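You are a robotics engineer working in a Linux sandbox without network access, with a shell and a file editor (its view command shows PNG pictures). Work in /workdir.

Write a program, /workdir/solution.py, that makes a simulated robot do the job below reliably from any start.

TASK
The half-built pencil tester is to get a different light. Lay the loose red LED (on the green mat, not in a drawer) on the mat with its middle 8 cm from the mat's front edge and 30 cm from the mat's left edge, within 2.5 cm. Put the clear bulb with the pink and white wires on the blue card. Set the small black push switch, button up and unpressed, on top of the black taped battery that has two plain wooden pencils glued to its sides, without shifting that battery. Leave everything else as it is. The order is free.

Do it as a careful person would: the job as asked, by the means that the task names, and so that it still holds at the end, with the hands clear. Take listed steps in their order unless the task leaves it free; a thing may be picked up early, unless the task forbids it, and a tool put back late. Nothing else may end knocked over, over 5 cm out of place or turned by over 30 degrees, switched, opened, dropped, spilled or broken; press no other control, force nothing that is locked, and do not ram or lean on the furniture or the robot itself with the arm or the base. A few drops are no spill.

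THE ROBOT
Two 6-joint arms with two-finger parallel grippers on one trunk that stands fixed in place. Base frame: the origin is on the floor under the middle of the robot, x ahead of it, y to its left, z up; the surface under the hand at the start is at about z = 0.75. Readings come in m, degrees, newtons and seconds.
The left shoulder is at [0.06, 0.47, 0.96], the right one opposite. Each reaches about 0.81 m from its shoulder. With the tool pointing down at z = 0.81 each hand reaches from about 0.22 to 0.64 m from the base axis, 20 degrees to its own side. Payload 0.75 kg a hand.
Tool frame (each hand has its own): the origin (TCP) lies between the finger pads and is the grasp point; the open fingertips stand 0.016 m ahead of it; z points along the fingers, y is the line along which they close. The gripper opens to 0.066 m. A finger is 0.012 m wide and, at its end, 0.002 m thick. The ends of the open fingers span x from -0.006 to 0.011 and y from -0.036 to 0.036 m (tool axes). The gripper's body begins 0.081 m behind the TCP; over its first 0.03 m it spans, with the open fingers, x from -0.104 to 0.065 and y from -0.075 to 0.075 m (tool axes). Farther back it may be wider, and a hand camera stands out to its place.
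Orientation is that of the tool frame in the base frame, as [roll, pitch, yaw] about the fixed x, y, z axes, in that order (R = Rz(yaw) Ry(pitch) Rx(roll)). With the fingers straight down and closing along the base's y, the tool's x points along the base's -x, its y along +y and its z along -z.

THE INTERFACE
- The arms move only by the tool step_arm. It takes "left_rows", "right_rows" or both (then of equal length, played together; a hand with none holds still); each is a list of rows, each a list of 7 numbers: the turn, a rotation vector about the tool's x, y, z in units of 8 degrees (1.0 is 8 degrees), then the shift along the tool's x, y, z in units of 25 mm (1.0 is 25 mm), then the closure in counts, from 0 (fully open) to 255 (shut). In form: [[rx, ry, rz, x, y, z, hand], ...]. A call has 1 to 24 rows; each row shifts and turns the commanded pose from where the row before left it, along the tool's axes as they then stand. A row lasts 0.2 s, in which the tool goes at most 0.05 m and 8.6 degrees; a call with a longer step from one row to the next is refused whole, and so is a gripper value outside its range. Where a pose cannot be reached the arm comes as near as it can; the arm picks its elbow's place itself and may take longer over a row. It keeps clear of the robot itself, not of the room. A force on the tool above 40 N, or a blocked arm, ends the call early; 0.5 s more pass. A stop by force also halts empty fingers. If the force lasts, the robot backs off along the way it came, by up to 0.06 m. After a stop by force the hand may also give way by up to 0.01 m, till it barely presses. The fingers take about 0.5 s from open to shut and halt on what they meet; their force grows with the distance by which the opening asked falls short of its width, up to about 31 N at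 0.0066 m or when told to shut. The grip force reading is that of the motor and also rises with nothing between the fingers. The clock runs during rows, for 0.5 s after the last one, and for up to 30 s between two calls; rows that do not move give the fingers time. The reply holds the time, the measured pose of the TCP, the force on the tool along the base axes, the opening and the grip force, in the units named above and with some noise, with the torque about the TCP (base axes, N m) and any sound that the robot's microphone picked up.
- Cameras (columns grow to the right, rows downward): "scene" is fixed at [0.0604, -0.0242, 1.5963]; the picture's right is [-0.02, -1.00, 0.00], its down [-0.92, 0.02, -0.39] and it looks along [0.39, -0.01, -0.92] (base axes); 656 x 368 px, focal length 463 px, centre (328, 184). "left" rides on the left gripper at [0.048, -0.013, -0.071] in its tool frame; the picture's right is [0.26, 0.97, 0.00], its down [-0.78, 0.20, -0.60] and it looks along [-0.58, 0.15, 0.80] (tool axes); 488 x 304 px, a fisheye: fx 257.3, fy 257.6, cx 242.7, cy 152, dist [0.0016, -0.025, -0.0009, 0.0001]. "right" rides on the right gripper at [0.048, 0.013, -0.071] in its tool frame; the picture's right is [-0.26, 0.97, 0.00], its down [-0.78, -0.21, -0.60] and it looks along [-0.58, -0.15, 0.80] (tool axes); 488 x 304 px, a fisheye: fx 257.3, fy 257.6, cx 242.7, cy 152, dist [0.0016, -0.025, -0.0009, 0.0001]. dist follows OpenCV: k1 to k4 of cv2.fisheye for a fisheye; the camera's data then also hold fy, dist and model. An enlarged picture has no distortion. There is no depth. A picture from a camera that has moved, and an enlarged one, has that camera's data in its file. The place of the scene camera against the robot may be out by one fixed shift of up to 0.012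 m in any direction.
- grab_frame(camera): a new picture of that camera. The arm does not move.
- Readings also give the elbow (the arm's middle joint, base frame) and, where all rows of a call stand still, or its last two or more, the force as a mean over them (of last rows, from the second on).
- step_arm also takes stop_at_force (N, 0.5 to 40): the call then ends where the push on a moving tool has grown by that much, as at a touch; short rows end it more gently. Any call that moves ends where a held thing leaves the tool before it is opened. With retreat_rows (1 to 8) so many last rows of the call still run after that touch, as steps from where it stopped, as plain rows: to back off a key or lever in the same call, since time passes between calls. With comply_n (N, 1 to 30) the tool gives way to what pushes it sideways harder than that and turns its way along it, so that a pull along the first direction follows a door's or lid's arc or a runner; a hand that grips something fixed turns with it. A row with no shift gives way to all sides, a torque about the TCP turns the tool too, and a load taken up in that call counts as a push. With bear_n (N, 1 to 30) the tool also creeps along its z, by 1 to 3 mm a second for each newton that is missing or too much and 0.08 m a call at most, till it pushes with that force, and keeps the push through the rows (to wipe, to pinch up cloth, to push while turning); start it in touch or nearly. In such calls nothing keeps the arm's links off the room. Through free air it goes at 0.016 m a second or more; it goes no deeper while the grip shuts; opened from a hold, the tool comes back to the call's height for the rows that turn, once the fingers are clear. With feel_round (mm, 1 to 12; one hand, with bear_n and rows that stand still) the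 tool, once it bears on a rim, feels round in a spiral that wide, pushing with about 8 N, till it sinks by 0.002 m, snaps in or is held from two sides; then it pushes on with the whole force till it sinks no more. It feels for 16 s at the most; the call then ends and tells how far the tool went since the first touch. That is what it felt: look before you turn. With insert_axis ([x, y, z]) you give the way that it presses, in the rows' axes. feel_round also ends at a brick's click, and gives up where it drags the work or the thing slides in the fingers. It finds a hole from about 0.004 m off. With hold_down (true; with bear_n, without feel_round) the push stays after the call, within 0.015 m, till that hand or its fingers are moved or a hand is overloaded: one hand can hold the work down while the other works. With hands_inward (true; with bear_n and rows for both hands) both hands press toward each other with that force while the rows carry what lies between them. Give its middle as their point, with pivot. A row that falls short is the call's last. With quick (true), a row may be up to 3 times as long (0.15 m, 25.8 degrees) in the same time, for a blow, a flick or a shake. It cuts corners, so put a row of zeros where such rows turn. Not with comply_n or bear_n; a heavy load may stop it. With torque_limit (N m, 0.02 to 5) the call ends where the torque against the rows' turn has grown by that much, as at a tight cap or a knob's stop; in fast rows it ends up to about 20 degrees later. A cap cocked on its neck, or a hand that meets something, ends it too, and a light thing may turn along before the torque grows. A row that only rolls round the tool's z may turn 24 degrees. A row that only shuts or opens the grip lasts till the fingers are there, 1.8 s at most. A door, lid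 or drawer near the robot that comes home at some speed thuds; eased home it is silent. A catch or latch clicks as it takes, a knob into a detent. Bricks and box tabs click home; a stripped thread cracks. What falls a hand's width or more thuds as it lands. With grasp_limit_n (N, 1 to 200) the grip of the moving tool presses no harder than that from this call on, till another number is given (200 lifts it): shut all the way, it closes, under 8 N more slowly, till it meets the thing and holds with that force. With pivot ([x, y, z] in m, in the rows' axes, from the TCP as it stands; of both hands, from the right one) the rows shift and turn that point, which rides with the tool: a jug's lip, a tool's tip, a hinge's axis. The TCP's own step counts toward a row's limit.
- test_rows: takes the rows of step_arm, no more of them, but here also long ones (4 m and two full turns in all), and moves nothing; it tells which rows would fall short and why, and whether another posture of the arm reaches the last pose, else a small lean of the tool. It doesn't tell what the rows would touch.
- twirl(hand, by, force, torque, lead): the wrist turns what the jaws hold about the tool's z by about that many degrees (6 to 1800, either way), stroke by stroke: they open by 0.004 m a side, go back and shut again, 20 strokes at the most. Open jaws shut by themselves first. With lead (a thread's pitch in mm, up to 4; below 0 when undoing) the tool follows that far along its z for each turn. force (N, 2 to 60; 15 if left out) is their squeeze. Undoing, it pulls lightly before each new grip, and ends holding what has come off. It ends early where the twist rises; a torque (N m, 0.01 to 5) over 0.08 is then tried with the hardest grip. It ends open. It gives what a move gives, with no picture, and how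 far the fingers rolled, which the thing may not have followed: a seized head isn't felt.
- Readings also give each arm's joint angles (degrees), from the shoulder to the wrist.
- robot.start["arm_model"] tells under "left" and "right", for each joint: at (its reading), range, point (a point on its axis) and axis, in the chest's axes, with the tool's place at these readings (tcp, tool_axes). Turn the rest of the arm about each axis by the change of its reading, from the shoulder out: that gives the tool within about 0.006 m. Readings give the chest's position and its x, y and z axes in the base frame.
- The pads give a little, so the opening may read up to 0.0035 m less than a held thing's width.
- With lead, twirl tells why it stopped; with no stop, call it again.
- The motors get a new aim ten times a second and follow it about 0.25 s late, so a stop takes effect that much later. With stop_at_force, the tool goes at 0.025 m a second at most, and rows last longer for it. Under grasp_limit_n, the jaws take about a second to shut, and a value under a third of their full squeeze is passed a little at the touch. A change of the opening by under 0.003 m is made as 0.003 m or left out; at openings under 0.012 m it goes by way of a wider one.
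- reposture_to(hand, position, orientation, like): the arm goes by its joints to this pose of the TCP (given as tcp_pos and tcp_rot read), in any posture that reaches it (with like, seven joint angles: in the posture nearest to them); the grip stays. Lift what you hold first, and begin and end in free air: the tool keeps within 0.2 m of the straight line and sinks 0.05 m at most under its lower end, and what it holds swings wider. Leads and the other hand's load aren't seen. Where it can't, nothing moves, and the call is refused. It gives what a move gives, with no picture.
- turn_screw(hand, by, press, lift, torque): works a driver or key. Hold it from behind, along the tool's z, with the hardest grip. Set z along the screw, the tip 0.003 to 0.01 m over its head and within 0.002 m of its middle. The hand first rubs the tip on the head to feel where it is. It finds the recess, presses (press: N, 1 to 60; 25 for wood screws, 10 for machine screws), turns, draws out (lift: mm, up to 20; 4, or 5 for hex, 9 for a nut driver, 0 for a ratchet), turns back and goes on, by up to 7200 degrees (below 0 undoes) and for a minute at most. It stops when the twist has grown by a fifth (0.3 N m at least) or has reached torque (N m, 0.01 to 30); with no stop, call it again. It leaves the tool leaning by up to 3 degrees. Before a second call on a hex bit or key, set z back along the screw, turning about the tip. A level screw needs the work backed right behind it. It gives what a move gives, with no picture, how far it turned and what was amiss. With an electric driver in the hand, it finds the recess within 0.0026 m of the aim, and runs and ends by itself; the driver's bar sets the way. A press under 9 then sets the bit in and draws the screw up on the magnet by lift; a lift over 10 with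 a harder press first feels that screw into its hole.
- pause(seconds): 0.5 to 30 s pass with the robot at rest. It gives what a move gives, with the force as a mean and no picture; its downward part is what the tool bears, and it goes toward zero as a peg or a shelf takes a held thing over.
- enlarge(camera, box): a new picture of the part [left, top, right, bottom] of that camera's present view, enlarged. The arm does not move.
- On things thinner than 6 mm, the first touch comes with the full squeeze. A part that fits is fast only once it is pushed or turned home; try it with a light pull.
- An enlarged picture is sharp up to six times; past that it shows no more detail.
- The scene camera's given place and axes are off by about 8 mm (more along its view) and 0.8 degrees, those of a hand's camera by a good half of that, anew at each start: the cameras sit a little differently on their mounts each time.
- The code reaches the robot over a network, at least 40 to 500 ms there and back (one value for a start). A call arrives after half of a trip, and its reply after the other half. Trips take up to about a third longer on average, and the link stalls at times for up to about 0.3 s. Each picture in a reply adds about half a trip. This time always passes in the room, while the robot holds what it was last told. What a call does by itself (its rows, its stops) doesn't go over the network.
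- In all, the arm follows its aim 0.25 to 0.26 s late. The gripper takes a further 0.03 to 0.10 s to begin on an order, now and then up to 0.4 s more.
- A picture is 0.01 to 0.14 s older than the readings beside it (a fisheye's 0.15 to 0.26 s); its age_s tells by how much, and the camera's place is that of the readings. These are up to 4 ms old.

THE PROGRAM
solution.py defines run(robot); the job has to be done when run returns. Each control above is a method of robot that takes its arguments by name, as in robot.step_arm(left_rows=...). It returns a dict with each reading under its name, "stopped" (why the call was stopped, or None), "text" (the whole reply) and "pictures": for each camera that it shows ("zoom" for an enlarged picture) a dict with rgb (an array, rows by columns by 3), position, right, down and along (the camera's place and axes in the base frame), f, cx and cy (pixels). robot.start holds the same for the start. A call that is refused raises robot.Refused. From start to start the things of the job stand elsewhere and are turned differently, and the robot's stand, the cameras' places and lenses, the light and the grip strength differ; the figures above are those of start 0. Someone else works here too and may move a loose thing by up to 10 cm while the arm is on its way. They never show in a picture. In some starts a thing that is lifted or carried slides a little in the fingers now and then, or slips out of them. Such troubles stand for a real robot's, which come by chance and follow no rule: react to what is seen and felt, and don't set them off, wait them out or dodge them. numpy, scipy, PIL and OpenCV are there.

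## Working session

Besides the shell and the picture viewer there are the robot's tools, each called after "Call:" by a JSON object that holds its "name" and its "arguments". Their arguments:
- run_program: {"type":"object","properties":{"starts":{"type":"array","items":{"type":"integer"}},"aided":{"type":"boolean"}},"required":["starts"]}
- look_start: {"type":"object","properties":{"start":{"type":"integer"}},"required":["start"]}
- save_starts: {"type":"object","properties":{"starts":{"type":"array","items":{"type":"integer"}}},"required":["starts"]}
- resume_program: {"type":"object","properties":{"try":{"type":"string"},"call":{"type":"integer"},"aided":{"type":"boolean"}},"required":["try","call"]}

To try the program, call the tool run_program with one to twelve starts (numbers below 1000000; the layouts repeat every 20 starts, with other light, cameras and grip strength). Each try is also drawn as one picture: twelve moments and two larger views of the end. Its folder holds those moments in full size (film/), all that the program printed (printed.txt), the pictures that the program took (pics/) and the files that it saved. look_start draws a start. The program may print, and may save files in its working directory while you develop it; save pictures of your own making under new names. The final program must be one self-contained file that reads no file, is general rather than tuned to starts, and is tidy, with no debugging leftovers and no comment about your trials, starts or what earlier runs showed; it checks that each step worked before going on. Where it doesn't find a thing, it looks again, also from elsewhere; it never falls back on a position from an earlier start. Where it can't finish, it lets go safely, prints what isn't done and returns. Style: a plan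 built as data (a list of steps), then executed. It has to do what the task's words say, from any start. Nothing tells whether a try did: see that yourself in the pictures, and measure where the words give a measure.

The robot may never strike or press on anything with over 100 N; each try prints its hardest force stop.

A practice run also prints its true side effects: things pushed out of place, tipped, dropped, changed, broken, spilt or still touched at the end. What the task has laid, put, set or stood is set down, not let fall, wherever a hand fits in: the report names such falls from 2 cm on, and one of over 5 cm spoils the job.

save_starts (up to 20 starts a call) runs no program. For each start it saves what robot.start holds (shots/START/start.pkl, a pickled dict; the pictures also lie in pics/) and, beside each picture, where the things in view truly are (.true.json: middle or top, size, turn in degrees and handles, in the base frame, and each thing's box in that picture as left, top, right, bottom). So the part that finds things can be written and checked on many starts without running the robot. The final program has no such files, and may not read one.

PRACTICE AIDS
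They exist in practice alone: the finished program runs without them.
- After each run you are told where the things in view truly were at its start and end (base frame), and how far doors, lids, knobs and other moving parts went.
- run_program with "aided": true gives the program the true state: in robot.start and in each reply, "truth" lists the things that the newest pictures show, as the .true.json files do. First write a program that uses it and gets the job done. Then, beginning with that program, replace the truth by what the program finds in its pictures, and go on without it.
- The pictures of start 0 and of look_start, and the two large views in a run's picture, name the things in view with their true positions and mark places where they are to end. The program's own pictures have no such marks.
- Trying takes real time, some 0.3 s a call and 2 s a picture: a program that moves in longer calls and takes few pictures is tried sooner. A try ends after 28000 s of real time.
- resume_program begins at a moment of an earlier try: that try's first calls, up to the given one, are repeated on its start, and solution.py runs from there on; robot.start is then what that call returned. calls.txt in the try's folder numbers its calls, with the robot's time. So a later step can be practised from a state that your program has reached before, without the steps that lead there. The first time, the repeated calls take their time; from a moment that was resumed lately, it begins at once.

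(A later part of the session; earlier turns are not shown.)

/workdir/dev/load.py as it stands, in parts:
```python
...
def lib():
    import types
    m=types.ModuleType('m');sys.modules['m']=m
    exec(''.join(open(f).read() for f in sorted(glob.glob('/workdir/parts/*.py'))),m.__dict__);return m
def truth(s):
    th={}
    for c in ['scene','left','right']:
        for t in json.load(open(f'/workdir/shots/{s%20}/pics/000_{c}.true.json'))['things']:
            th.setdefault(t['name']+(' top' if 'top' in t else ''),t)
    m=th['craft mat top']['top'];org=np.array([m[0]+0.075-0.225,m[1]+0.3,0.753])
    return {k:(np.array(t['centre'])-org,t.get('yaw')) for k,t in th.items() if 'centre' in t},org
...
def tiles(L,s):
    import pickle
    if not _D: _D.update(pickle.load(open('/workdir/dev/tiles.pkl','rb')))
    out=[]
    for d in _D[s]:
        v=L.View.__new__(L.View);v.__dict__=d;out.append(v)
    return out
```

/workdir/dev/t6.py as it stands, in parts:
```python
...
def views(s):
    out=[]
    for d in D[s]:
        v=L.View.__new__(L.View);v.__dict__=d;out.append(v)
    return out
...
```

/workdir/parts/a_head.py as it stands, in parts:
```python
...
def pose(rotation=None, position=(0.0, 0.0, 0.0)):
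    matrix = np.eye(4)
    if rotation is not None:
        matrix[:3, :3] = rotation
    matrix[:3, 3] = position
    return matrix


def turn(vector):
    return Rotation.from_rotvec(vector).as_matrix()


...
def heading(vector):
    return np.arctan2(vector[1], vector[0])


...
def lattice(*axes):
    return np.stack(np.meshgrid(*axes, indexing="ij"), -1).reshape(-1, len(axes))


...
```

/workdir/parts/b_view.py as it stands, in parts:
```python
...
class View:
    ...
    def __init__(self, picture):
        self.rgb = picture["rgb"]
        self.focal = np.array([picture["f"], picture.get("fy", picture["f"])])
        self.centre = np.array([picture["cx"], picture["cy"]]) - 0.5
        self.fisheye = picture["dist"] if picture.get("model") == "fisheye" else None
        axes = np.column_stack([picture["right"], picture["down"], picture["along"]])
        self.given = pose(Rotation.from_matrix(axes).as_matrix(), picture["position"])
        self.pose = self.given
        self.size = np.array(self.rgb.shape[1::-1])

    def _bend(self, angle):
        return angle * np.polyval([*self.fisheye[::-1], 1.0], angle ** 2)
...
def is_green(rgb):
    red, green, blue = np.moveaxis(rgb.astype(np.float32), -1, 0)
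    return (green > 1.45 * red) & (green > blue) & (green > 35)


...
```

View /workdir/v/a.png

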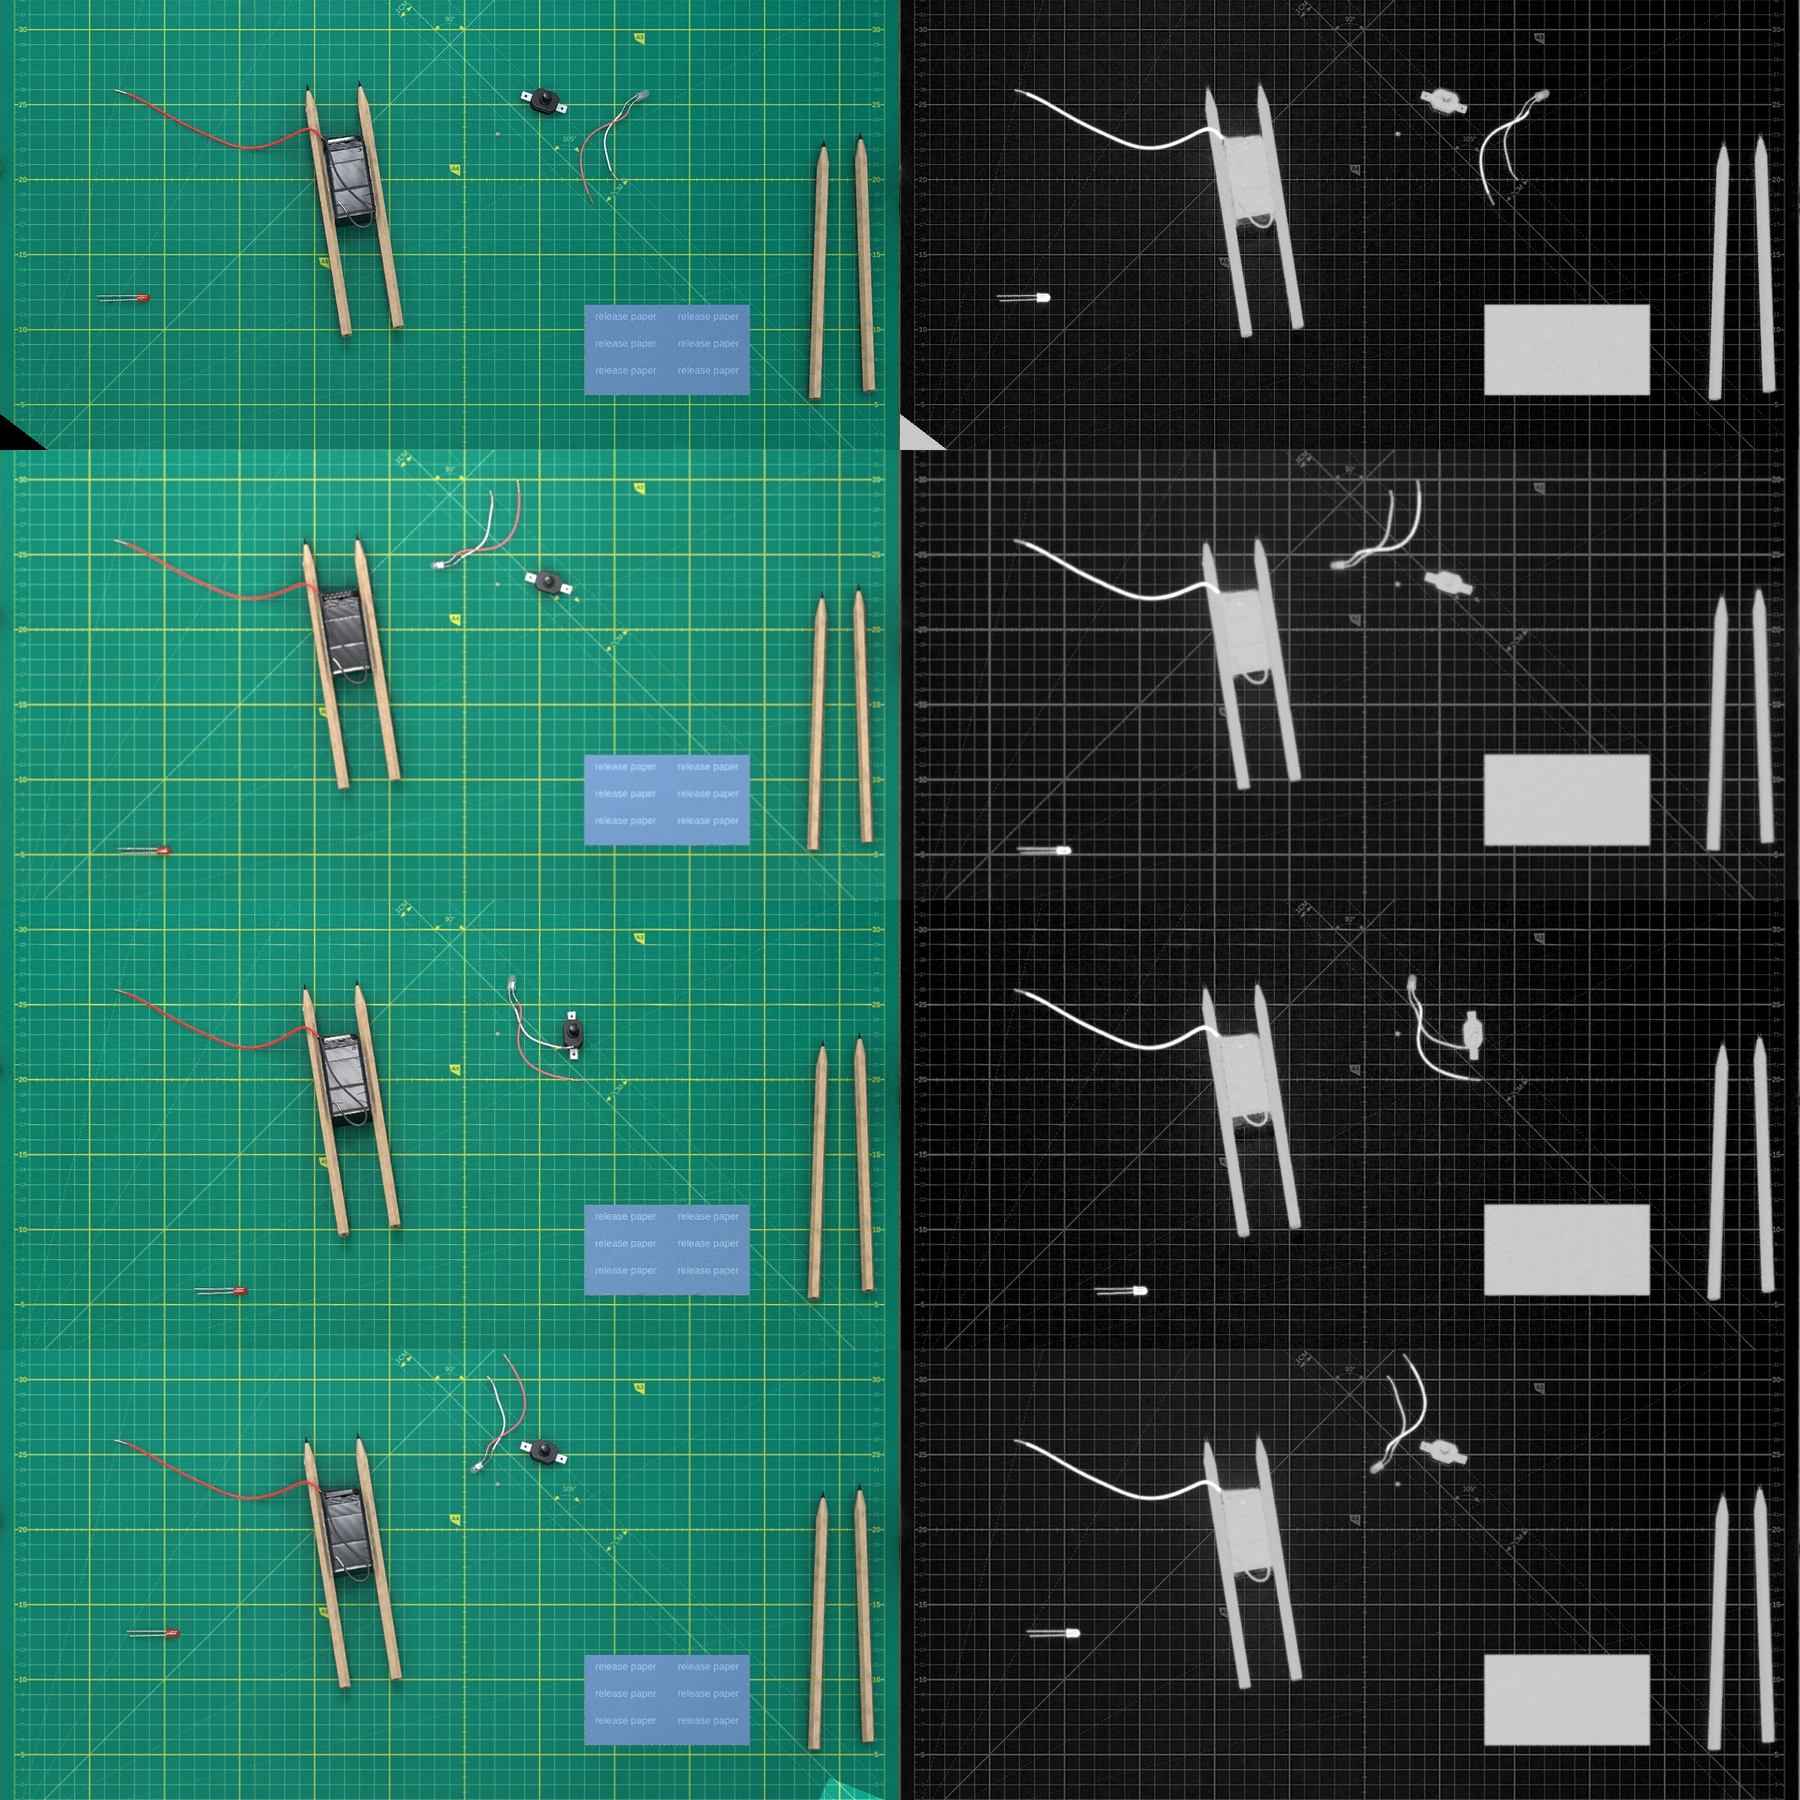

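```bash
cd /workdir && cat > parts/d_map.py <<'E'
# ---------------------------------------------------------------- finding the things

def band(outline, near, far, height, pitch=0.8):
    """Points at a height that lie between two distances outside an outline, all given in mm."""
    outline = np.array(outline, np.float32)
    low, high = (outline.min(0) - abs(far)) // pitch, (outline.max(0) + abs(far)) // pitch
    points = lattice(*map(np.arange, low, high + 2)).astype(float) * pitch
    outside = -np.array([cv2.pointPolygonTest(outline, tuple(point), True) for point in points])
    points = points[(outside >= near) & (outside <= far)]
    return np.column_stack([points, np.full(len(points), height)]) / 1000


def stroke(*points):
    return [*points, *points[-2:0:-1]]


def box(back, front, half_width, middle=0.0):
    return [(back, middle - half_width), (front, middle - half_width),
            (front, middle + half_width), (back, middle + half_width)]


@dataclass(eq=False)
class Shape:
    """What a thing looks like: patches of (kind of surface, weight, points in its own frame)."""
    name: str
    patches: list
    grain: float = 0.0012       # cell size of the first, coarse search
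    sides: tuple = (1,)         # -1 stands for lying on its other side
    enough: float = 0.5         # least score of a sighting

    def __post_init__(self):
        self.points = np.vstack([points for _, _, points in self.patches])
        self.radius = np.linalg.norm(self.points[:, :2], axis=1).max()


INSIDE = -99
HEAD = stroke((-1.8, 0), (1.8, 0))
LED_LEGS = stroke((-7, 0), (-29, 0))
PINK_WIRE = [(-12.5, -6.5), (-15.5, -8.4), (-20, -8.8), (-33, -8.8), (-40, -9.7), (-46, -12.7),
             (-51, -17.5), (-54.3, -24), (-56.3, -31), (-58, -45), (-57.7, -53)]
WHITE_WIRE = [(-4.5, 0.9), (-10, 0), (-16.7, -4.8), (-26, -9), (-30.5, -12), (-34, -16.5),
              (-36, -23), (-38.8, -39.5), (-37.5, -48)]
SWITCH_BODY = [(9, 3), (5.6, 6.25), (-5.6, 6.25), (-9, 3), (-9, -3), (-5.6, -6.25), (5.6, -6.25),
               (9, -3)]
SWITCH_TABS = np.vstack([band(box(10, 15.5, 2.6), INSIDE, 0, 2.5, 0.7),
                         band(box(-15.5, -10, 2.6), INSIDE, 0, 2.5, 0.7)])
BESIDE_TABS = np.vstack([band(box(12, 15.5, 2.6), 1, 2.6, 2.5), band(box(-15.5, -12, 2.6), 1, 2.6, 2.5)])
PENCILS = [box(-98, 52, 3.6, side * 17.3) for side in (-1, 1)]
BATTERY_BODY = box(-24, 29, 13.3)
BATTERY_TOP, CARD_TOP = 0.018, 0.0008
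CARD_OUTLINE = box(-55, 55, 30)

LED = Shape("red LED", [
    ("red", 0.7, band(HEAD, 0, 2.4, 2.6, 0.5)),
    ("red", -0.7, band(HEAD, 3.4, 5, 2.6)),
    ("solid", 0.5, band(LED_LEGS, 0.7, 1.7, 2, 0.6)),
    ("solid", -0.5, band(LED_LEGS, 2.8, 4.2, 2))])
BULB = Shape("wired bulb", [
    ("solid", 0.4, band(HEAD, 0, 2.4, 2.6, 0.5)),
    ("solid", -0.4, band(HEAD, 3.4, 5, 2.6)),
    ("red", 0.4, band(stroke(*PINK_WIRE[:4]), 0, 0.5, 1, 0.5)),
    ("red", -0.4, band(stroke(*PINK_WIRE[:4]), 1.8, 3, 1)),
    ("solid", 0.3, band(stroke(*WHITE_WIRE[:4]), 0, 0.45, 1.3, 0.5)),
    ("solid", -0.3, band(stroke(*WHITE_WIRE[:4]), 1.3, 2.2, 1.3))], sides=(1, -1))
SWITCH = Shape("push switch", [
    ("solid", 0.25, band(SWITCH_BODY, -1.6, 0, 0.5)),
    ("solid", 0.25, band(SWITCH_BODY, -1.6, 0, 5.3)),
    ("solid", -0.5, band(SWITCH_BODY, 1.5, 4, 2.7)),
    ("dark", 0.2, band(SWITCH_BODY, INSIDE, -1, 5.3, 1.5)),
    ("solid", 0.4, SWITCH_TABS),
    ("solid", -0.4, BESIDE_TABS)], enough=0.6)
BATTERY = Shape("battery", [
    ("wood", 0.6, np.vstack([band(pencil, -1.6, 0, 9, 1.5) for pencil in PENCILS])),
    ("wood", -0.6, np.vstack([band(pencil, 1, 3.5, 9, 1.5) for pencil in PENCILS])),
    ("solid", 0.4, band(BATTERY_BODY, INSIDE, 0, 9, 2)),
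    ("solid", -0.2, band(box(-95, -30, 10), INSIDE, 0, 9, 3)),
    ("solid", -0.2, band(box(35, 60, 10), INSIDE, 0, 9, 2))], grain=0.0025)
CARD = Shape("blue card", [
    ("card", 0.6, band(CARD_OUTLINE, -4, 0, 0, 2)),
    ("card", 0.4, band(CARD_OUTLINE, INSIDE, -4, 0, 5)),
    ("card", -0.6, band(CARD_OUTLINE, 0.5, 4.5, 0, 2))], grain=0.003)


def ramp(values, low, high):
    return np.clip((values - low) / (high - low), 0, 1)


def surfaces(rgb):
    """How much each pixel looks like each kind of surface, from 0 to 1."""
    red, green, blue = np.moveaxis(rgb.astype(np.float32), -1, 0)
    total = red + green + blue + 30
    mat = is_green(rgb)
    light = total / (np.median(total[mat]) if mat.any() else 280)
    purple = (red + blue - 2 * green) / total
    covered = ramp(purple, -0.32, -0.1)
    card = covered * ramp(np.minimum(0.55 * (blue - red), blue - green) / total, 0.04, 0.08)
    solid, reddish = covered - card, ramp(purple, 0.04, 0.16)
    return {"solid": solid, "card": card, "red": reddish,
            "wood": solid * (1 - reddish) * ramp((red - blue) / total, 0.03, 0.08),
            "dark": solid * ramp(light, 1.4, 0.9), "bright": solid * ramp(light, 1.1, 1.9)}


@dataclass
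class Sighting:
    pose: np.ndarray    # of the thing's own frame, whose origin is on what it lies on
    side: int = 1
    score: float = 1.0

    @property
    def place(self):
        return self.pose[:3, 3]

    def carry(self, points):
        """Takes points from the thing's own frame to the mat frame."""
        return (points * [1, self.side, 1]) @ self.pose[:3, :3].T + self.place


def lying(x, y, yaw, level=0.0):
    return pose(turn([0, 0, yaw]), [x, y, level])


class Map:
    """Pictures from one camera position, laid flat on a level plane; rows run along x."""

    def __init__(self, views, low, high, cell, level=0.0):
        self.low, self.cell, self.level = np.array(low), cell, level
        self.eye = views[0].pose[:3, 3]
        axes = [np.arange(a, b, cell) for a, b in zip(low, high)]
        self.points = np.stack(np.meshgrid(*axes, [level], indexing="ij"), -1)[:, :, 0]
        self.rgb = np.zeros(self.points.shape, np.uint8)
        self.seen = np.zeros(self.points.shape[:2], np.float32)
        for view in views:
            pixels = view.pixels(self.points).astype(np.float32)
            clear = cv2.remap(view.clear, pixels, None, cv2.INTER_LINEAR) == 255
            self.rgb[clear] = cv2.remap(view.rgb, pixels, None, cv2.INTER_LINEAR)[clear]
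            self.seen[clear] = 1
        self.kinds = {kind: image * self.seen for kind, image in surfaces(self.rgb).items()}
        self.kinds["seen"], self.blurred = self.seen, {}

    def _flatten(self, points):
        """Where points above the plane show on it."""
        stretch = (self.eye[2] - self.level) / (self.eye[2] - points[..., 2:])
        return self.eye[:2] + (points[..., :2] - self.eye[:2]) * stretch

    def _image(self, kind, blur):
        if (kind, blur) not in self.blurred:
            self.blurred[kind, blur] = cv2.GaussianBlur(self.kinds[kind], (0, 0), blur / self.cell)
        return self.blurred[kind, blur]

    def sample(self, kind, points, blur=0.0002):
        cells = (self._flatten(points) - self.low) / self.cell
        return ndimage.map_coordinates(self._image(kind, blur), np.moveaxis(cells, -1, 0), order=1)

    def _scores(self, shape, side, level, places, blur):
        """How well a shape fits at each (x, y, yaw), judged by what can be seen of it."""
        turns = turn(places[:, 2:] * [0, 0, 1]) * [1, side, 1]
        shifts = places[:, None] * [1, 1, 0] + [0, 0, level]
        scores = 0
        for kind, weight, points in shape.patches:
            points = points @ turns.transpose(0, 2, 1) + shifts
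            seen = np.maximum(self.sample("seen", points, blur).mean(1), 0.5)
            scores = scores + weight * self.sample(kind, points, blur).mean(1) / seen
        return scores

    def refine(self, shape, guess):
        """The best fit of a shape within a few millimetres of a guess."""
        best = np.array([*guess.place[:2], heading(guess.pose[:2, 0])])
        steps = lattice(*[np.arange(-2, 3)] * 3) * [1, 1, 1.5 / shape.radius]
        for step in shape.grain * np.array([0.8, 0.4, 0.4, 0.15]):
            places = best + steps * step
            scores = self._scores(shape, guess.side, guess.place[2], places, 0.8 * step)
            best = places[scores.argmax()]
        return Sighting(lying(*best, guess.place[2]), guess.side, scores.max())

    def _candidates(self, shape, count):
        """Where a shape fits best in a coarse search over all places and turns."""
        skip = max(1, round(shape.grain / self.cell))
        grain, middle = skip * self.cell, self.points.mean((0, 1))
        images = {kind: np.ascontiguousarray(self._image(kind, 0.6 * grain)[::skip, ::skip])
                  for kind, _, _ in shape.patches}
        half = int((shape.radius + 0.02) / grain)
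        options = list(product(shape.sides, np.radians(np.arange(0, 360, 7.5))))
        best, choice = -np.inf, 0
        for index, (side, yaw) in enumerate(options):
            kernels = {kind: np.zeros((2 * half + 1,) * 2, np.float32) for kind in images}
            for kind, weight, points in shape.patches:
                flat = self._flatten(Sighting(pose(turn([0, 0, yaw]), middle), side).carry(points))
                cells = np.clip(np.rint((flat - middle[:2]) / grain).astype(int), -half, half) + half
                np.add.at(kernels[kind], tuple(cells.T), weight / len(points))
            scores = sum(cv2.filter2D(images[kind], -1, kernels[kind], borderType=cv2.BORDER_CONSTANT)
                         for kind in images)
            best, choice = np.maximum(scores, best), np.where(scores > best, index, choice)
        peaks = np.argwhere(best == ndimage.maximum_filter(best, 5))
        for cell in peaks[np.argsort(-best[tuple(peaks.T)])[:count]]:
            side, yaw = options[choice[tuple(cell)]]
            yield Sighting(lying(*self.low + cell * grain, yaw, self.level), side)

    def find(self, shape):
        """The best sighting of a shape on this map, or None."""
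        fits = [self.refine(shape, guess) for guess in self._candidates(shape, 6)]
        best = max(fits, key=lambda fit: fit.score)
        return best if best.score > shape.enough else None


E
python3 - <<'E'
import re
p='/workdir/parts/b_view.py';s=open(p).read()
s=s.replace("""        self.size = np.array(self.rgb.shape[1::-1])
""","""        self.size = np.array(self.rgb.shape[1::-1])
        self.clear = np.full(self.rgb.shape[:2], 255, np.uint8)
""");open(p,'w').write(s)
p='/workdir/dev/load.py';s=open(p).read()
s=s.replace("v.__dict__=d;","v.__dict__=d;v.clear=np.full(v.rgb.shape[:2],255,np.uint8);");open(p,'w').write(s)
E
cat > dev/t8.py <<'E'
import sys,pickle,time;sys.path.insert(0,'dev')
from load import *
L=lib();np.set_printoptions(precision=1,suppress=True)
for s in (1,3,4,5,6,8,9,10,15,17):
    t=time.time();m=L.Map(tiles(L,s),(-0.03,-0.63),(0.48,0.06),0.0006);T,org=truth(s);out=f'{s:2d} '
    for sh,name,off in((L.LED,'led',-0.0135),(L.BULB,'wired led',0),(L.SWITCH,'push switch',0),(L.BATTERY,'taped battery',0),(L.CARD,'release card',0)):
        F=sorted([m.refine(sh,g) for g in m._candidates(sh,6)],key=lambda f:-f.score);f=F[0]
        o=[g.score for g in F if np.linalg.norm(g.place-f.place)>0.012]
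        e=(f.carry(np.array([off,0,0]))-T[name][0])[:2]*1000 if name in T else f.place[:2]*1000
        out+=f'| {name[:6]} {f.score:.2f}/{max(o+[0]):.2f} {e} {np.degrees(L.heading(f.pose[:2,0])):.0f} {f.side if f.side<0 else ""}'
    print(out,f'{time.time()-t:.1f}s')
E
python3 dev/t8.py
```

```text
 1 | led 0.96/0.55 [0.5 0.5] -90 | wired  0.72/0.50 [-4.3  4.2] 115 | push s 0.91/0.45 [ 0.5 -0.1] 121 | taped  0.95/0.48 [-0.  -0.6] 9 | releas 0.87/0.42 [-0.5 -0.2] 90  6.7s
 3 | led 0.81/0.58 [0.5 0.7] -90 | wired  0.67/0.50 [ 265.2 -427.3] -66 | push s 0.85/0.43 [0.6 0.6] 70 | taped  0.91/0.47 [2.8 0. ] 9 | releas 0.90/0.43 [-0.5 -0.2] 90  6.3s
 4 | led 0.92/0.61 [0.3 0.8] -90 | wired  0.58/0.48 [ 252.2 -292.6] 94 | push s 0.83/0.41 [ 0.5 -0.2] 73 | taped  0.94/0.47 [1.5 0. ] 9 | releas 0.88/0.42 [-0.5 -0.2] 90  5.8s
 5 | led 0.82/0.49 [0.4 1. ] -90 | wired  0.56/0.48 [ 251.5 -168.7] 109 | push s 0.75/0.34 [ 0.6 -0.1] 64 | taped  0.92/0.52 [0.5 0.8] 9 | releas 0.86/0.42 [-0.5  0.2] 90  5.7s
 6 | led 0.89/0.59 [0.4 0.7] -90 | wired  0.67/0.50 [ 272.7 -341.2] -7 | push s 0.86/0.46 [ 0.3 -0. ] 4 | taped  0.94/0.50 [3.2 0.4] 9 | releas 0.89/0.42 [-0.5 -0.2] 90  5.7s
 8 | led 0.99/0.63 [0.5 0.6] -90 | wired  0.67/0.49 [ 283.5 -423.8] -54 | push s 0.87/0.38 [0.6 0.6] 71 | taped  0.93/0.46 [-0.  -0.2] 9 | releas 0.90/0.43 [-0.5 -0.2] 90  5.7s
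 9 | led 0.89/0.56 [0.6 0.5] -90 | wired  0.68/0.50 [ 250.5 -318.2] 124 | push s 0.86/0.46 [0.7 0.6] 71 | taped  0.93/0.48 [1.8 0. ] 9 | releas 0.90/0.43 [-0.5 -0.2] 90  5.8s
10 | led 0.97/0.53 [0.5 0.4] -90 | wired  0.72/0.51 [ 274.4 -392.8] 172 | push s 0.91/0.39 [ 0.4 -0. ] 111 | taped  0.95/0.49 [-0.5 -0.2] 9 | releas 0.89/0.43 [-0.5 -0.2] 90  5.7s
15 | led 0.89/0.56 [0.4 0.5] -90 | wired  0.60/0.49 [ 287.  -386.8] -29 | push s 0.82/0.44 [0.6 0. ] 24 | taped  0.94/0.52 [1.8 0.4] 9 | releas 0.90/0.43 [-0.5 -0.2] 90  5.4s
17 | led 0.98/0.63 [0.5 0.7] -90 | wired  0.54/0.49 [ 311.  -291.4] -138 | push s 0.86/0.47 [ 0.5 -0. ] 14 | taped  0.95/0.57 [3.2 0.4] 9 | releas 0.88/0.42 [-0.5 -0.2] 90  5.5s
```

```bash
cd /workdir && python3 - <<'E'
p='/workdir/parts/d_map.py';s=open(p).read()
a=s.index('def band(');b=s.index('def ramp(')
s=s[:a]+'''def band(outlines, near, far, height, pitch=0.8):
    """Points at a height that lie between two distances outside outlines, all given in mm."""
    found = []
    for outline in map(np.float32, outlines):
        low, high = (outline.min(0) - abs(far)) // pitch, (outline.max(0) + abs(far)) // pitch
        points = lattice(*map(np.arange, low, high + 2)).astype(float) * pitch
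        found += [(x, y, height) for x, y in points
                  if near <= -cv2.pointPolygonTest(outline, (x, y), True) <= far]
    return np.array(found) / 1000


def stroke(*points):
    return [*points, *points[-2:0:-1]]


def box(back, front, half_width, middle=0.0):
    return [(back, middle - half_width), (front, middle - half_width),
            (front, middle + half_width), (back, middle + half_width)]


@dataclass(eq=False)
class Shape:
    """What a thing looks like. Each clue names a kind of surface, the points (in the thing's own
    frame) where it shows, and points round them where it does not."""
    name: str
    clues: list
    grain: float = 0.0012       # cell size of the first, coarse search
    sides: tuple = (1,)         # -1 stands for lying on its other side
    enough: float = 0.4         # least score of a sighting

    def __post_init__(self):
        self.radius = max(np.linalg.norm(inside, axis=1).max() for _, inside, _ in self.clues)


INSIDE = -99
HEAD = [stroke((-1.8, 0), (1.8, 0))]
LED_LEGS = [stroke((-7, 0), (-29, 0))]
PINK_WIRE = [(-12.5, -6.5), (-15.5, -8.4), (-20, -8.8), (-33, -8.8), (-40, -9.7), (-46, -12.7),
             (-51, -17.5), (-54.3, -24), (-56.3, -31), (-58, -45), (-57.7, -53)]
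WHITE_WIRE = [(-4.5, 0.9), (-10, 0), (-16.7, -4.8), (-26, -9), (-30.5, -12), (-34, -16.5),
              (-36, -23), (-38.8, -39.5), (-37.5, -48)]
PINK_START, WHITE_START = [stroke(*PINK_WIRE[:4])], [stroke(*WHITE_WIRE[:4])]
SWITCH_BODY = [[(9, 3), (5.6, 6.25), (-5.6, 6.25), (-9, 3), (-9, -3), (-5.6, -6.25), (5.6, -6.25),
                (9, -3)]]
SWITCH_TABS = [box(12, 15.5, 2.6), box(-15.5, -12, 2.6)]
PENCILS = [[(x, y + side * 17.3) for x, y in ((-98, -3.6), (50, -3.6), (63, -1), (63, 1), (50, 3.6),
                                              (-98, 3.6))] for side in (-1, 1)]
BATTERY_BODY = [box(-24, 29, 13.3)]
CARD_OUTLINE = [box(-55, 55, 30)]
BATTERY_TOP, CARD_TOP = 0.018, 0.0008

LED = Shape("red LED", [
    ("red", band(HEAD, 0, 2.4, 2.6, 0.5), band(HEAD, 3.4, 5, 2.6)),
    ("solid", band(HEAD, 1.4, 2.4, 2.6, 0.5), band(HEAD, 3.4, 5, 2.6)),
    ("solid", band(LED_LEGS, 0.7, 1.7, 2, 0.6), band(LED_LEGS, 2.8, 4.2, 2))])
BULB = Shape("wired bulb", [
    ("solid", band(HEAD, 0, 2.4, 2.6, 0.5), band(HEAD, 3.4, 5, 2.6)),
    ("red", band(PINK_START, 0, 0.5, 1, 0.5), band(PINK_START, 1.8, 3, 1)),
    ("bright", band(WHITE_START, 0, 0.45, 1.3, 0.5), band(WHITE_START, 1.3, 2.2, 1.3))],
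    sides=(1, -1), enough=0.3)
SWITCH = Shape("push switch", [
    ("solid", np.vstack([band(SWITCH_BODY, -1.6, 0, height) for height in (0.5, 5.3)]),
     band(SWITCH_BODY, 1.5, 4, 2.7)),
    ("dark", band(SWITCH_BODY, INSIDE, -1, 5.3, 1.5), band(SWITCH_BODY, 3, 6, 2.7, 1.5)),
    ("solid", band(SWITCH_TABS, INSIDE, 0, 2.5, 0.7), band(SWITCH_TABS, 1, 2.6, 2.5))])
BATTERY = Shape("battery", [
    ("wood", band(PENCILS, -1.6, 0, 9, 1.5), band(PENCILS, 1, 3.5, 9, 1.5)),
    ("wood", band([box(-98, -93, 3, 17.3), box(-98, -93, 3, -17.3)], INSIDE, 0, 9, 1),
     band([box(-104, -99, 3, 17.3), box(-104, -99, 3, -17.3)], INSIDE, 0, 9, 1)),
    ("solid", band(BATTERY_BODY, INSIDE, 0, 9, 2),
     band([box(-70, -40, 8), box(40, 60, 8)], INSIDE, 0, 9, 2))], grain=0.0025, enough=0.5)
CARD = Shape("blue card", [
    ("card", band(CARD_OUTLINE, -4, 0, 0, 2), band(CARD_OUTLINE, 0.5, 4.5, 0, 2))],
    grain=0.003, enough=0.55)


'''+s[b:]
a=s.index('    def _scores(');b=s.index('    def refine(')
s=s[:a]+'''    def _scores(self, shape, side, level, places, blur):
        """How well a shape fits at each (x, y, yaw). A hidden clue counts as a weak one."""
        turns = (turn(places[:, 2:] * [0, 0, 1]) * [1, side, 1]).transpose(0, 2, 1)
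        shifts = places[:, None] * [1, 1, 0] + [0, 0, level]
        scores = 1.0
        for kind, *patches in shape.clues:
            seen, shown = (np.array([self.sample(what, points @ turns + shifts, blur).mean(1)
                                     for points in patches]) for what in ("seen", kind))
            inside, around = shown / np.maximum(seen, 0.01)
            trust = ramp(seen.min(0), 0.1, 0.5)
            scores = scores * np.maximum(trust * (inside - around) + (1 - trust) * 0.25, 0.002)
        return scores ** (1 / len(shape.clues))

'''+s[b:]
a=s.index('    def _candidates(');b=s.index('        peaks = ')
s=s[:a]+'''    def _candidates(self, shape, count):
        """Where a shape fits best in a coarse search over all places and turns."""
        skip = max(1, round(shape.grain / self.cell))
        grain, middle = skip * self.cell, self.points.mean((0, 1))
        half = int((shape.radius + 0.02) / grain)
        options = list(product(shape.sides, np.radians(np.arange(0, 360, 7.5))))
        best, choice = -np.inf, 0
        for index, (side, yaw) in enumerate(options):
            there, scores = Sighting(pose(turn([0, 0, yaw]), middle), side), 1.0
            for kind, *patches in shape.clues:
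                kernel = np.zeros((2 * half + 1,) * 2, np.float32)
                for sign, points in zip((1, -1), patches):
                    cells = np.rint((self._flatten(there.carry(points)) - middle[:2]) / grain)
                    cells = np.clip(cells.astype(int), -half, half) + half
                    np.add.at(kernel, tuple(cells.T), sign / len(points))
                image = np.ascontiguousarray(self._image(kind, 0.6 * grain)[::skip, ::skip])
                contrast = cv2.filter2D(image, -1, kernel, borderType=cv2.BORDER_CONSTANT)
                scores = scores * np.maximum(contrast, 0.02)
            best, choice = np.maximum(scores, best), np.where(scores > best, index, choice)
'''+s[b:]
open(p,'w').write(s)
E
sed -i 's/-0.0135/-0.0138/' dev/t8.py; python3 dev/t8.py
```

```text
 1 | led 0.81/0.37 [0.5 0.8] -91 | wired  0.60/0.35 [-4.4  4.4] 115 | push s 0.84/0.18 [ 0.3 -0.1] 122 | taped  0.96/0.39 [ 0.2 -0.4] 9 | releas 0.80/0.36 [-0.5 -0.2] 90  9.5s
 3 | led 0.71/0.38 [0.6 0.7] -89 | wired  0.59/0.37 [ 265.4 -427.3] -66 | push s 0.80/0.30 [0.6 0.6] 71 | taped  0.92/0.40 [ 0.2 -0.4] 9 | releas 0.84/0.36 [ 1.7 -0.2] 90  9.3s
 4 | led 0.77/0.43 [0.3 0.8] -89 | wired  0.46/0.30 [ 252.1 -292.7] 95 | push s 0.76/0.14 [ 0.5 -0.2] 72 | taped  0.95/0.38 [ 0.2 -0. ] 9 | releas 0.81/0.36 [-0.5 -0.2] 90  9.1s
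 5 | led 0.63/0.25 [0.4 0.7] -89 | wired  0.28/0.25 [ 267.9 -194.7] 36 -1| push s 0.56/0.32 [ 0.4 -0.8] 64 | taped  0.92/0.37 [0.2 0.8] 9 | releas 0.80/0.37 [-0.5  0.2] 90  9.4s
 6 | led 0.77/0.41 [0.4 1. ] -90 | wired  0.59/0.33 [ 272.7 -341.2] -7 | push s 0.80/0.34 [ 0.1 -0. ] 1 | taped  0.93/0.38 [-0.6 -0.4] 9 | releas 0.82/0.36 [ 1.7 -0.2] 90  9.1s
 8 | led 0.81/0.40 [0.5 0.8] -90 | wired  0.61/0.33 [ 283.6 -423.8] -54 | push s 0.81/0.29 [0.6 0.6] 70 | taped  0.93/0.38 [ 0.2 -0.4] 9 | releas 0.83/0.36 [-0.5 -0.2] 90  9.3s
 9 | led 0.77/0.39 [0.6 0.8] -90 | wired  0.55/0.33 [ 250.4 -318.1] 124 | push s 0.79/0.21 [0.7 0.6] 71 | taped  0.94/0.38 [ 0.2 -0.4] 9 | releas 0.84/0.36 [-0.5 -0.2] 90  9.3s
10 | led 0.81/0.37 [0.5 0.7] -91 | wired  0.62/0.32 [ 274.4 -392.9] 172 | push s 0.84/0.24 [ 0.4 -0. ] 112 | taped  0.96/0.38 [-0.2 -0.4] 9 | releas 0.83/0.36 [-0.5 -0.2] 90  9.3s
15 | led 0.77/0.41 [0.4 0.9] -89 | wired  0.51/0.33 [ 287.  -386.8] -29 | push s 0.76/0.33 [ 0.6 -0.2] 23 | taped  0.94/0.37 [-0.2 -0.4] 9 | releas 0.84/0.36 [-0.5 -0.2] 90  9.1s
17 | led 0.80/0.44 [0.5 1. ] -90 | wired  0.48/0.36 [ 310.9 -292.1] -137 | push s 0.81/0.36 [ 0.5 -0.2] 13 | taped  0.94/0.38 [-0.6 -0.4] 9 | releas 0.81/0.36 [-0.5 -0.2] 90  8.9s
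```

```bash
cd /workdir && cat > dev/draw.py <<'E'
import numpy as np,cv2
def crop(m,c,r,z=4,kind=None):
    i,j=((np.array(c[:2])-m.low)/m.cell).round().astype(int);k=int(r/m.cell)
    src=m.rgb if kind is None else np.dstack([(m.kinds[kind]*255).astype(np.uint8)]*3)
    im=np.pad(src,((k,k),(k,k),(0,0)))[max(i,0):i+2*k,max(j,0):j+2*k]
    im=cv2.resize(im,(2*k*z,2*k*z),interpolation=cv2.INTER_CUBIC)
    def put(pts,col):
        q=((m._flatten(pts)-m.low)/m.cell-[i-k,j-k]+0.5)*z
        for a,b in q: cv2.circle(im,(int(b),int(a)),0,col,1)
    return im,put
def overlay(m,shape,f,r=0.03,z=4,c=None):
    im,put=crop(m,f.place if c is None else c,r,z)
    if f is not None:
        for kind,a,b in shape.clues: put(f.carry(a),(0,0,255))
    im=np.ascontiguousarray(im[::-1,::-1])
    cv2.putText(im,f'{shape.name} {f.score:.2f}' if f else 'none',(3,14),0,0.5,(255,255,0),1)
    return im
E
cat > dev/t9.py <<'E'
import sys,pickle,time;sys.path.insert(0,'dev')
from load import *;from draw import *
L=lib();R=[]
for s,c,y in((5,(0.2515,-0.1687),109),(17,(0.311,-0.2914),-138),(4,(0.2522,-0.2926),94)):
    m=L.Map(tiles(L,s),(-0.03,-0.63),(0.48,0.06),0.0005)
    f=m.refine(L.BULB,L.Sighting(L.lying(*c,np.radians(y))));c=f.carry(np.array([-0.015,0,0]))
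    R.append(np.hstack([overlay(m,L.BULB,f,0.028,4,c)]+[crop(m,c,0.028,4,k)[0][::-1,::-1] for k in('solid','red','bright')]))
    print([round(float(m.sample(k,f.carry(a)).mean()-m.sample(k,f.carry(b)).mean()),2) for k,a,b in L.BULB.clues])
Image.fromarray(np.vstack(R)).save('v/a.png')
E
python3 dev/t9.py
```

```text
[0.82, 0.1, 0.63]
[0.65, 0.34, 0.48]
[0.81, 0.24, 0.51]
```

View /workdir/v/a.png

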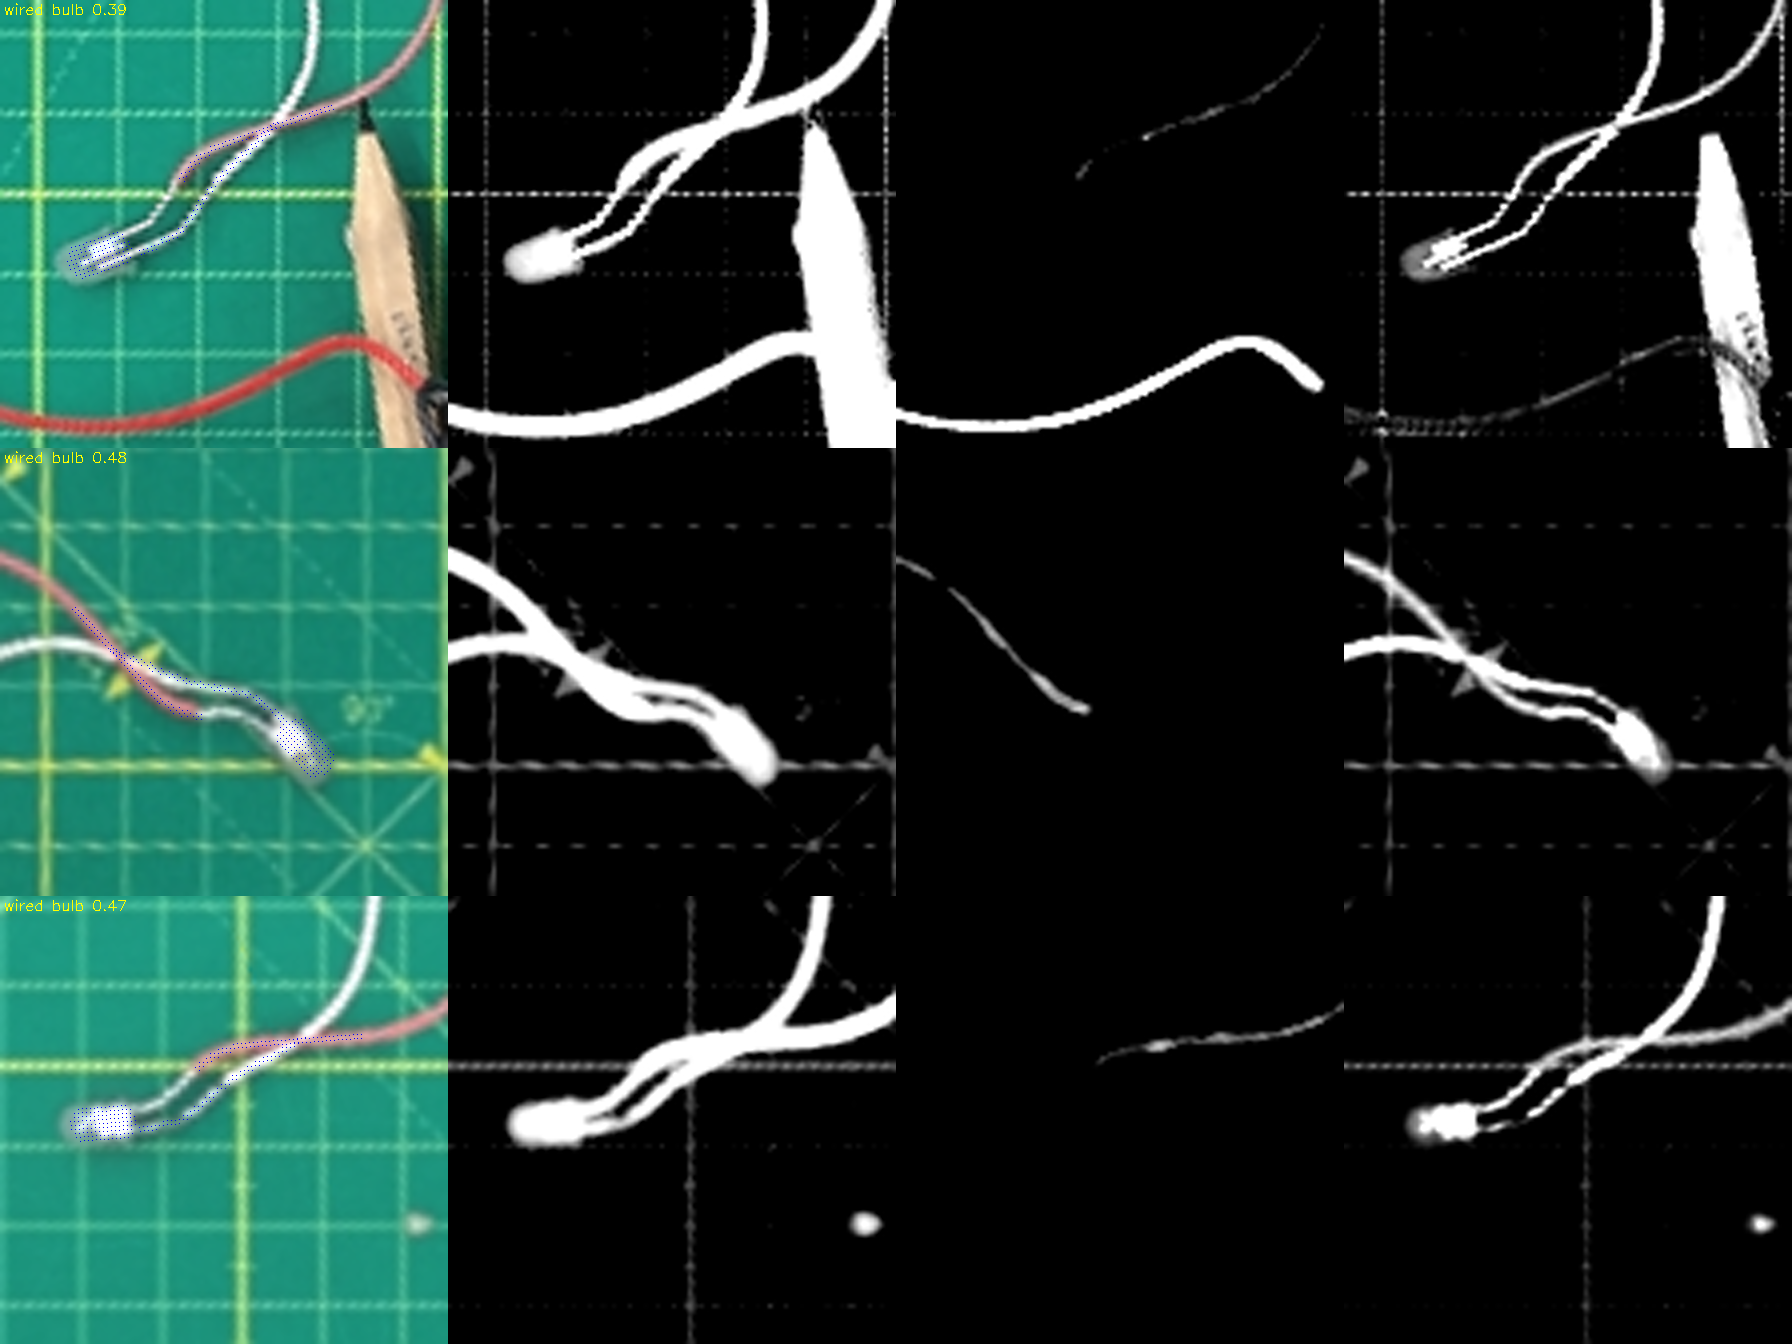

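```bash
cd /workdir && python3 - <<'E'
p='/workdir/parts/d_map.py';s=open(p).read()
s=s.replace('''("red", band(PINK_START''','''("pink", band(PINK_START''')
s=s.replace('''"red": reddish,
''','''"red": reddish,
            "pink": ramp(np.minimum(purple, (red - green) / total), 0, 0.055),
''')
open(p,'w').write(s)
p='/workdir/dev/t8.py';s=open(p).read()
s=s.replace("o=[g.score for g in F if np.linalg.norm(g.place-f.place)>0.012]","o=[g for g in F if np.linalg.norm(g.place-f.place)>0.012]+F[-1:]").replace("{max(o+[0]):.2f} {e}","{o[0].score:.2f} {(o[0].place[:2]*1000).astype(int)}").replace(",(L.BATTERY,'taped battery',0),(L.CARD,'release card',0)","")
open('/workdir/dev/t10.py','w').write(s)
E
python3 dev/t10.py
```

```text
 1 | led 0.81/0.37 [ 237 -209] -91 | wired  0.70/0.37 [ 259 -205] 115 | push s 0.84/0.18 [-26  58] 122  10.9s
 3 | led 0.71/0.38 [265 -89] -89 | wired  0.72/0.39 [ 264 -205] -66 | push s 0.80/0.30 [429   5] 71  10.8s
 4 | led 0.77/0.43 [ 237 -196] -89 | wired  0.70/0.34 [ 261 -204] 95 | push s 0.76/0.14 [ -19 -622] 72  10.5s
 5 | led 0.63/0.25 [296  59] -89 | wired  0.71/0.29 [ 208 -210] 109 | push s 0.56/0.32 [ 228 -219] 64  10.3s
 6 | led 0.77/0.41 [ 230 -176] -90 | wired  0.78/0.36 [ 265 -203] -7 | push s 0.80/0.34 [445  56] 1  10.7s
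 8 | led 0.81/0.40 [ 229 -169] -90 | wired  0.80/0.35 [ 78 -67] -54 | push s 0.81/0.29 [226   6] 70  10.2s
 9 | led 0.77/0.39 [265 -89] -90 | wired  0.68/0.36 [ 262 -204] 124 | push s 0.79/0.21 [ -29 -625] 71  11.0s
10 | led 0.81/0.37 [ 292 -387] -91 | wired  0.70/0.34 [ 257 -205] 172 | push s 0.84/0.24 [  -5 -583] 112  11.1s
15 | led 0.77/0.41 [ 239 -198] -89 | wired  0.64/0.37 [ 263 -203] -29 | push s 0.76/0.33 [ 216 -605] 23  10.2s
17 | led 0.80/0.44 [264 -89] -90 | wired  0.63/0.40 [ 264 -204] -138 | push s 0.81/0.36 [207   5] 13  10.0s
```

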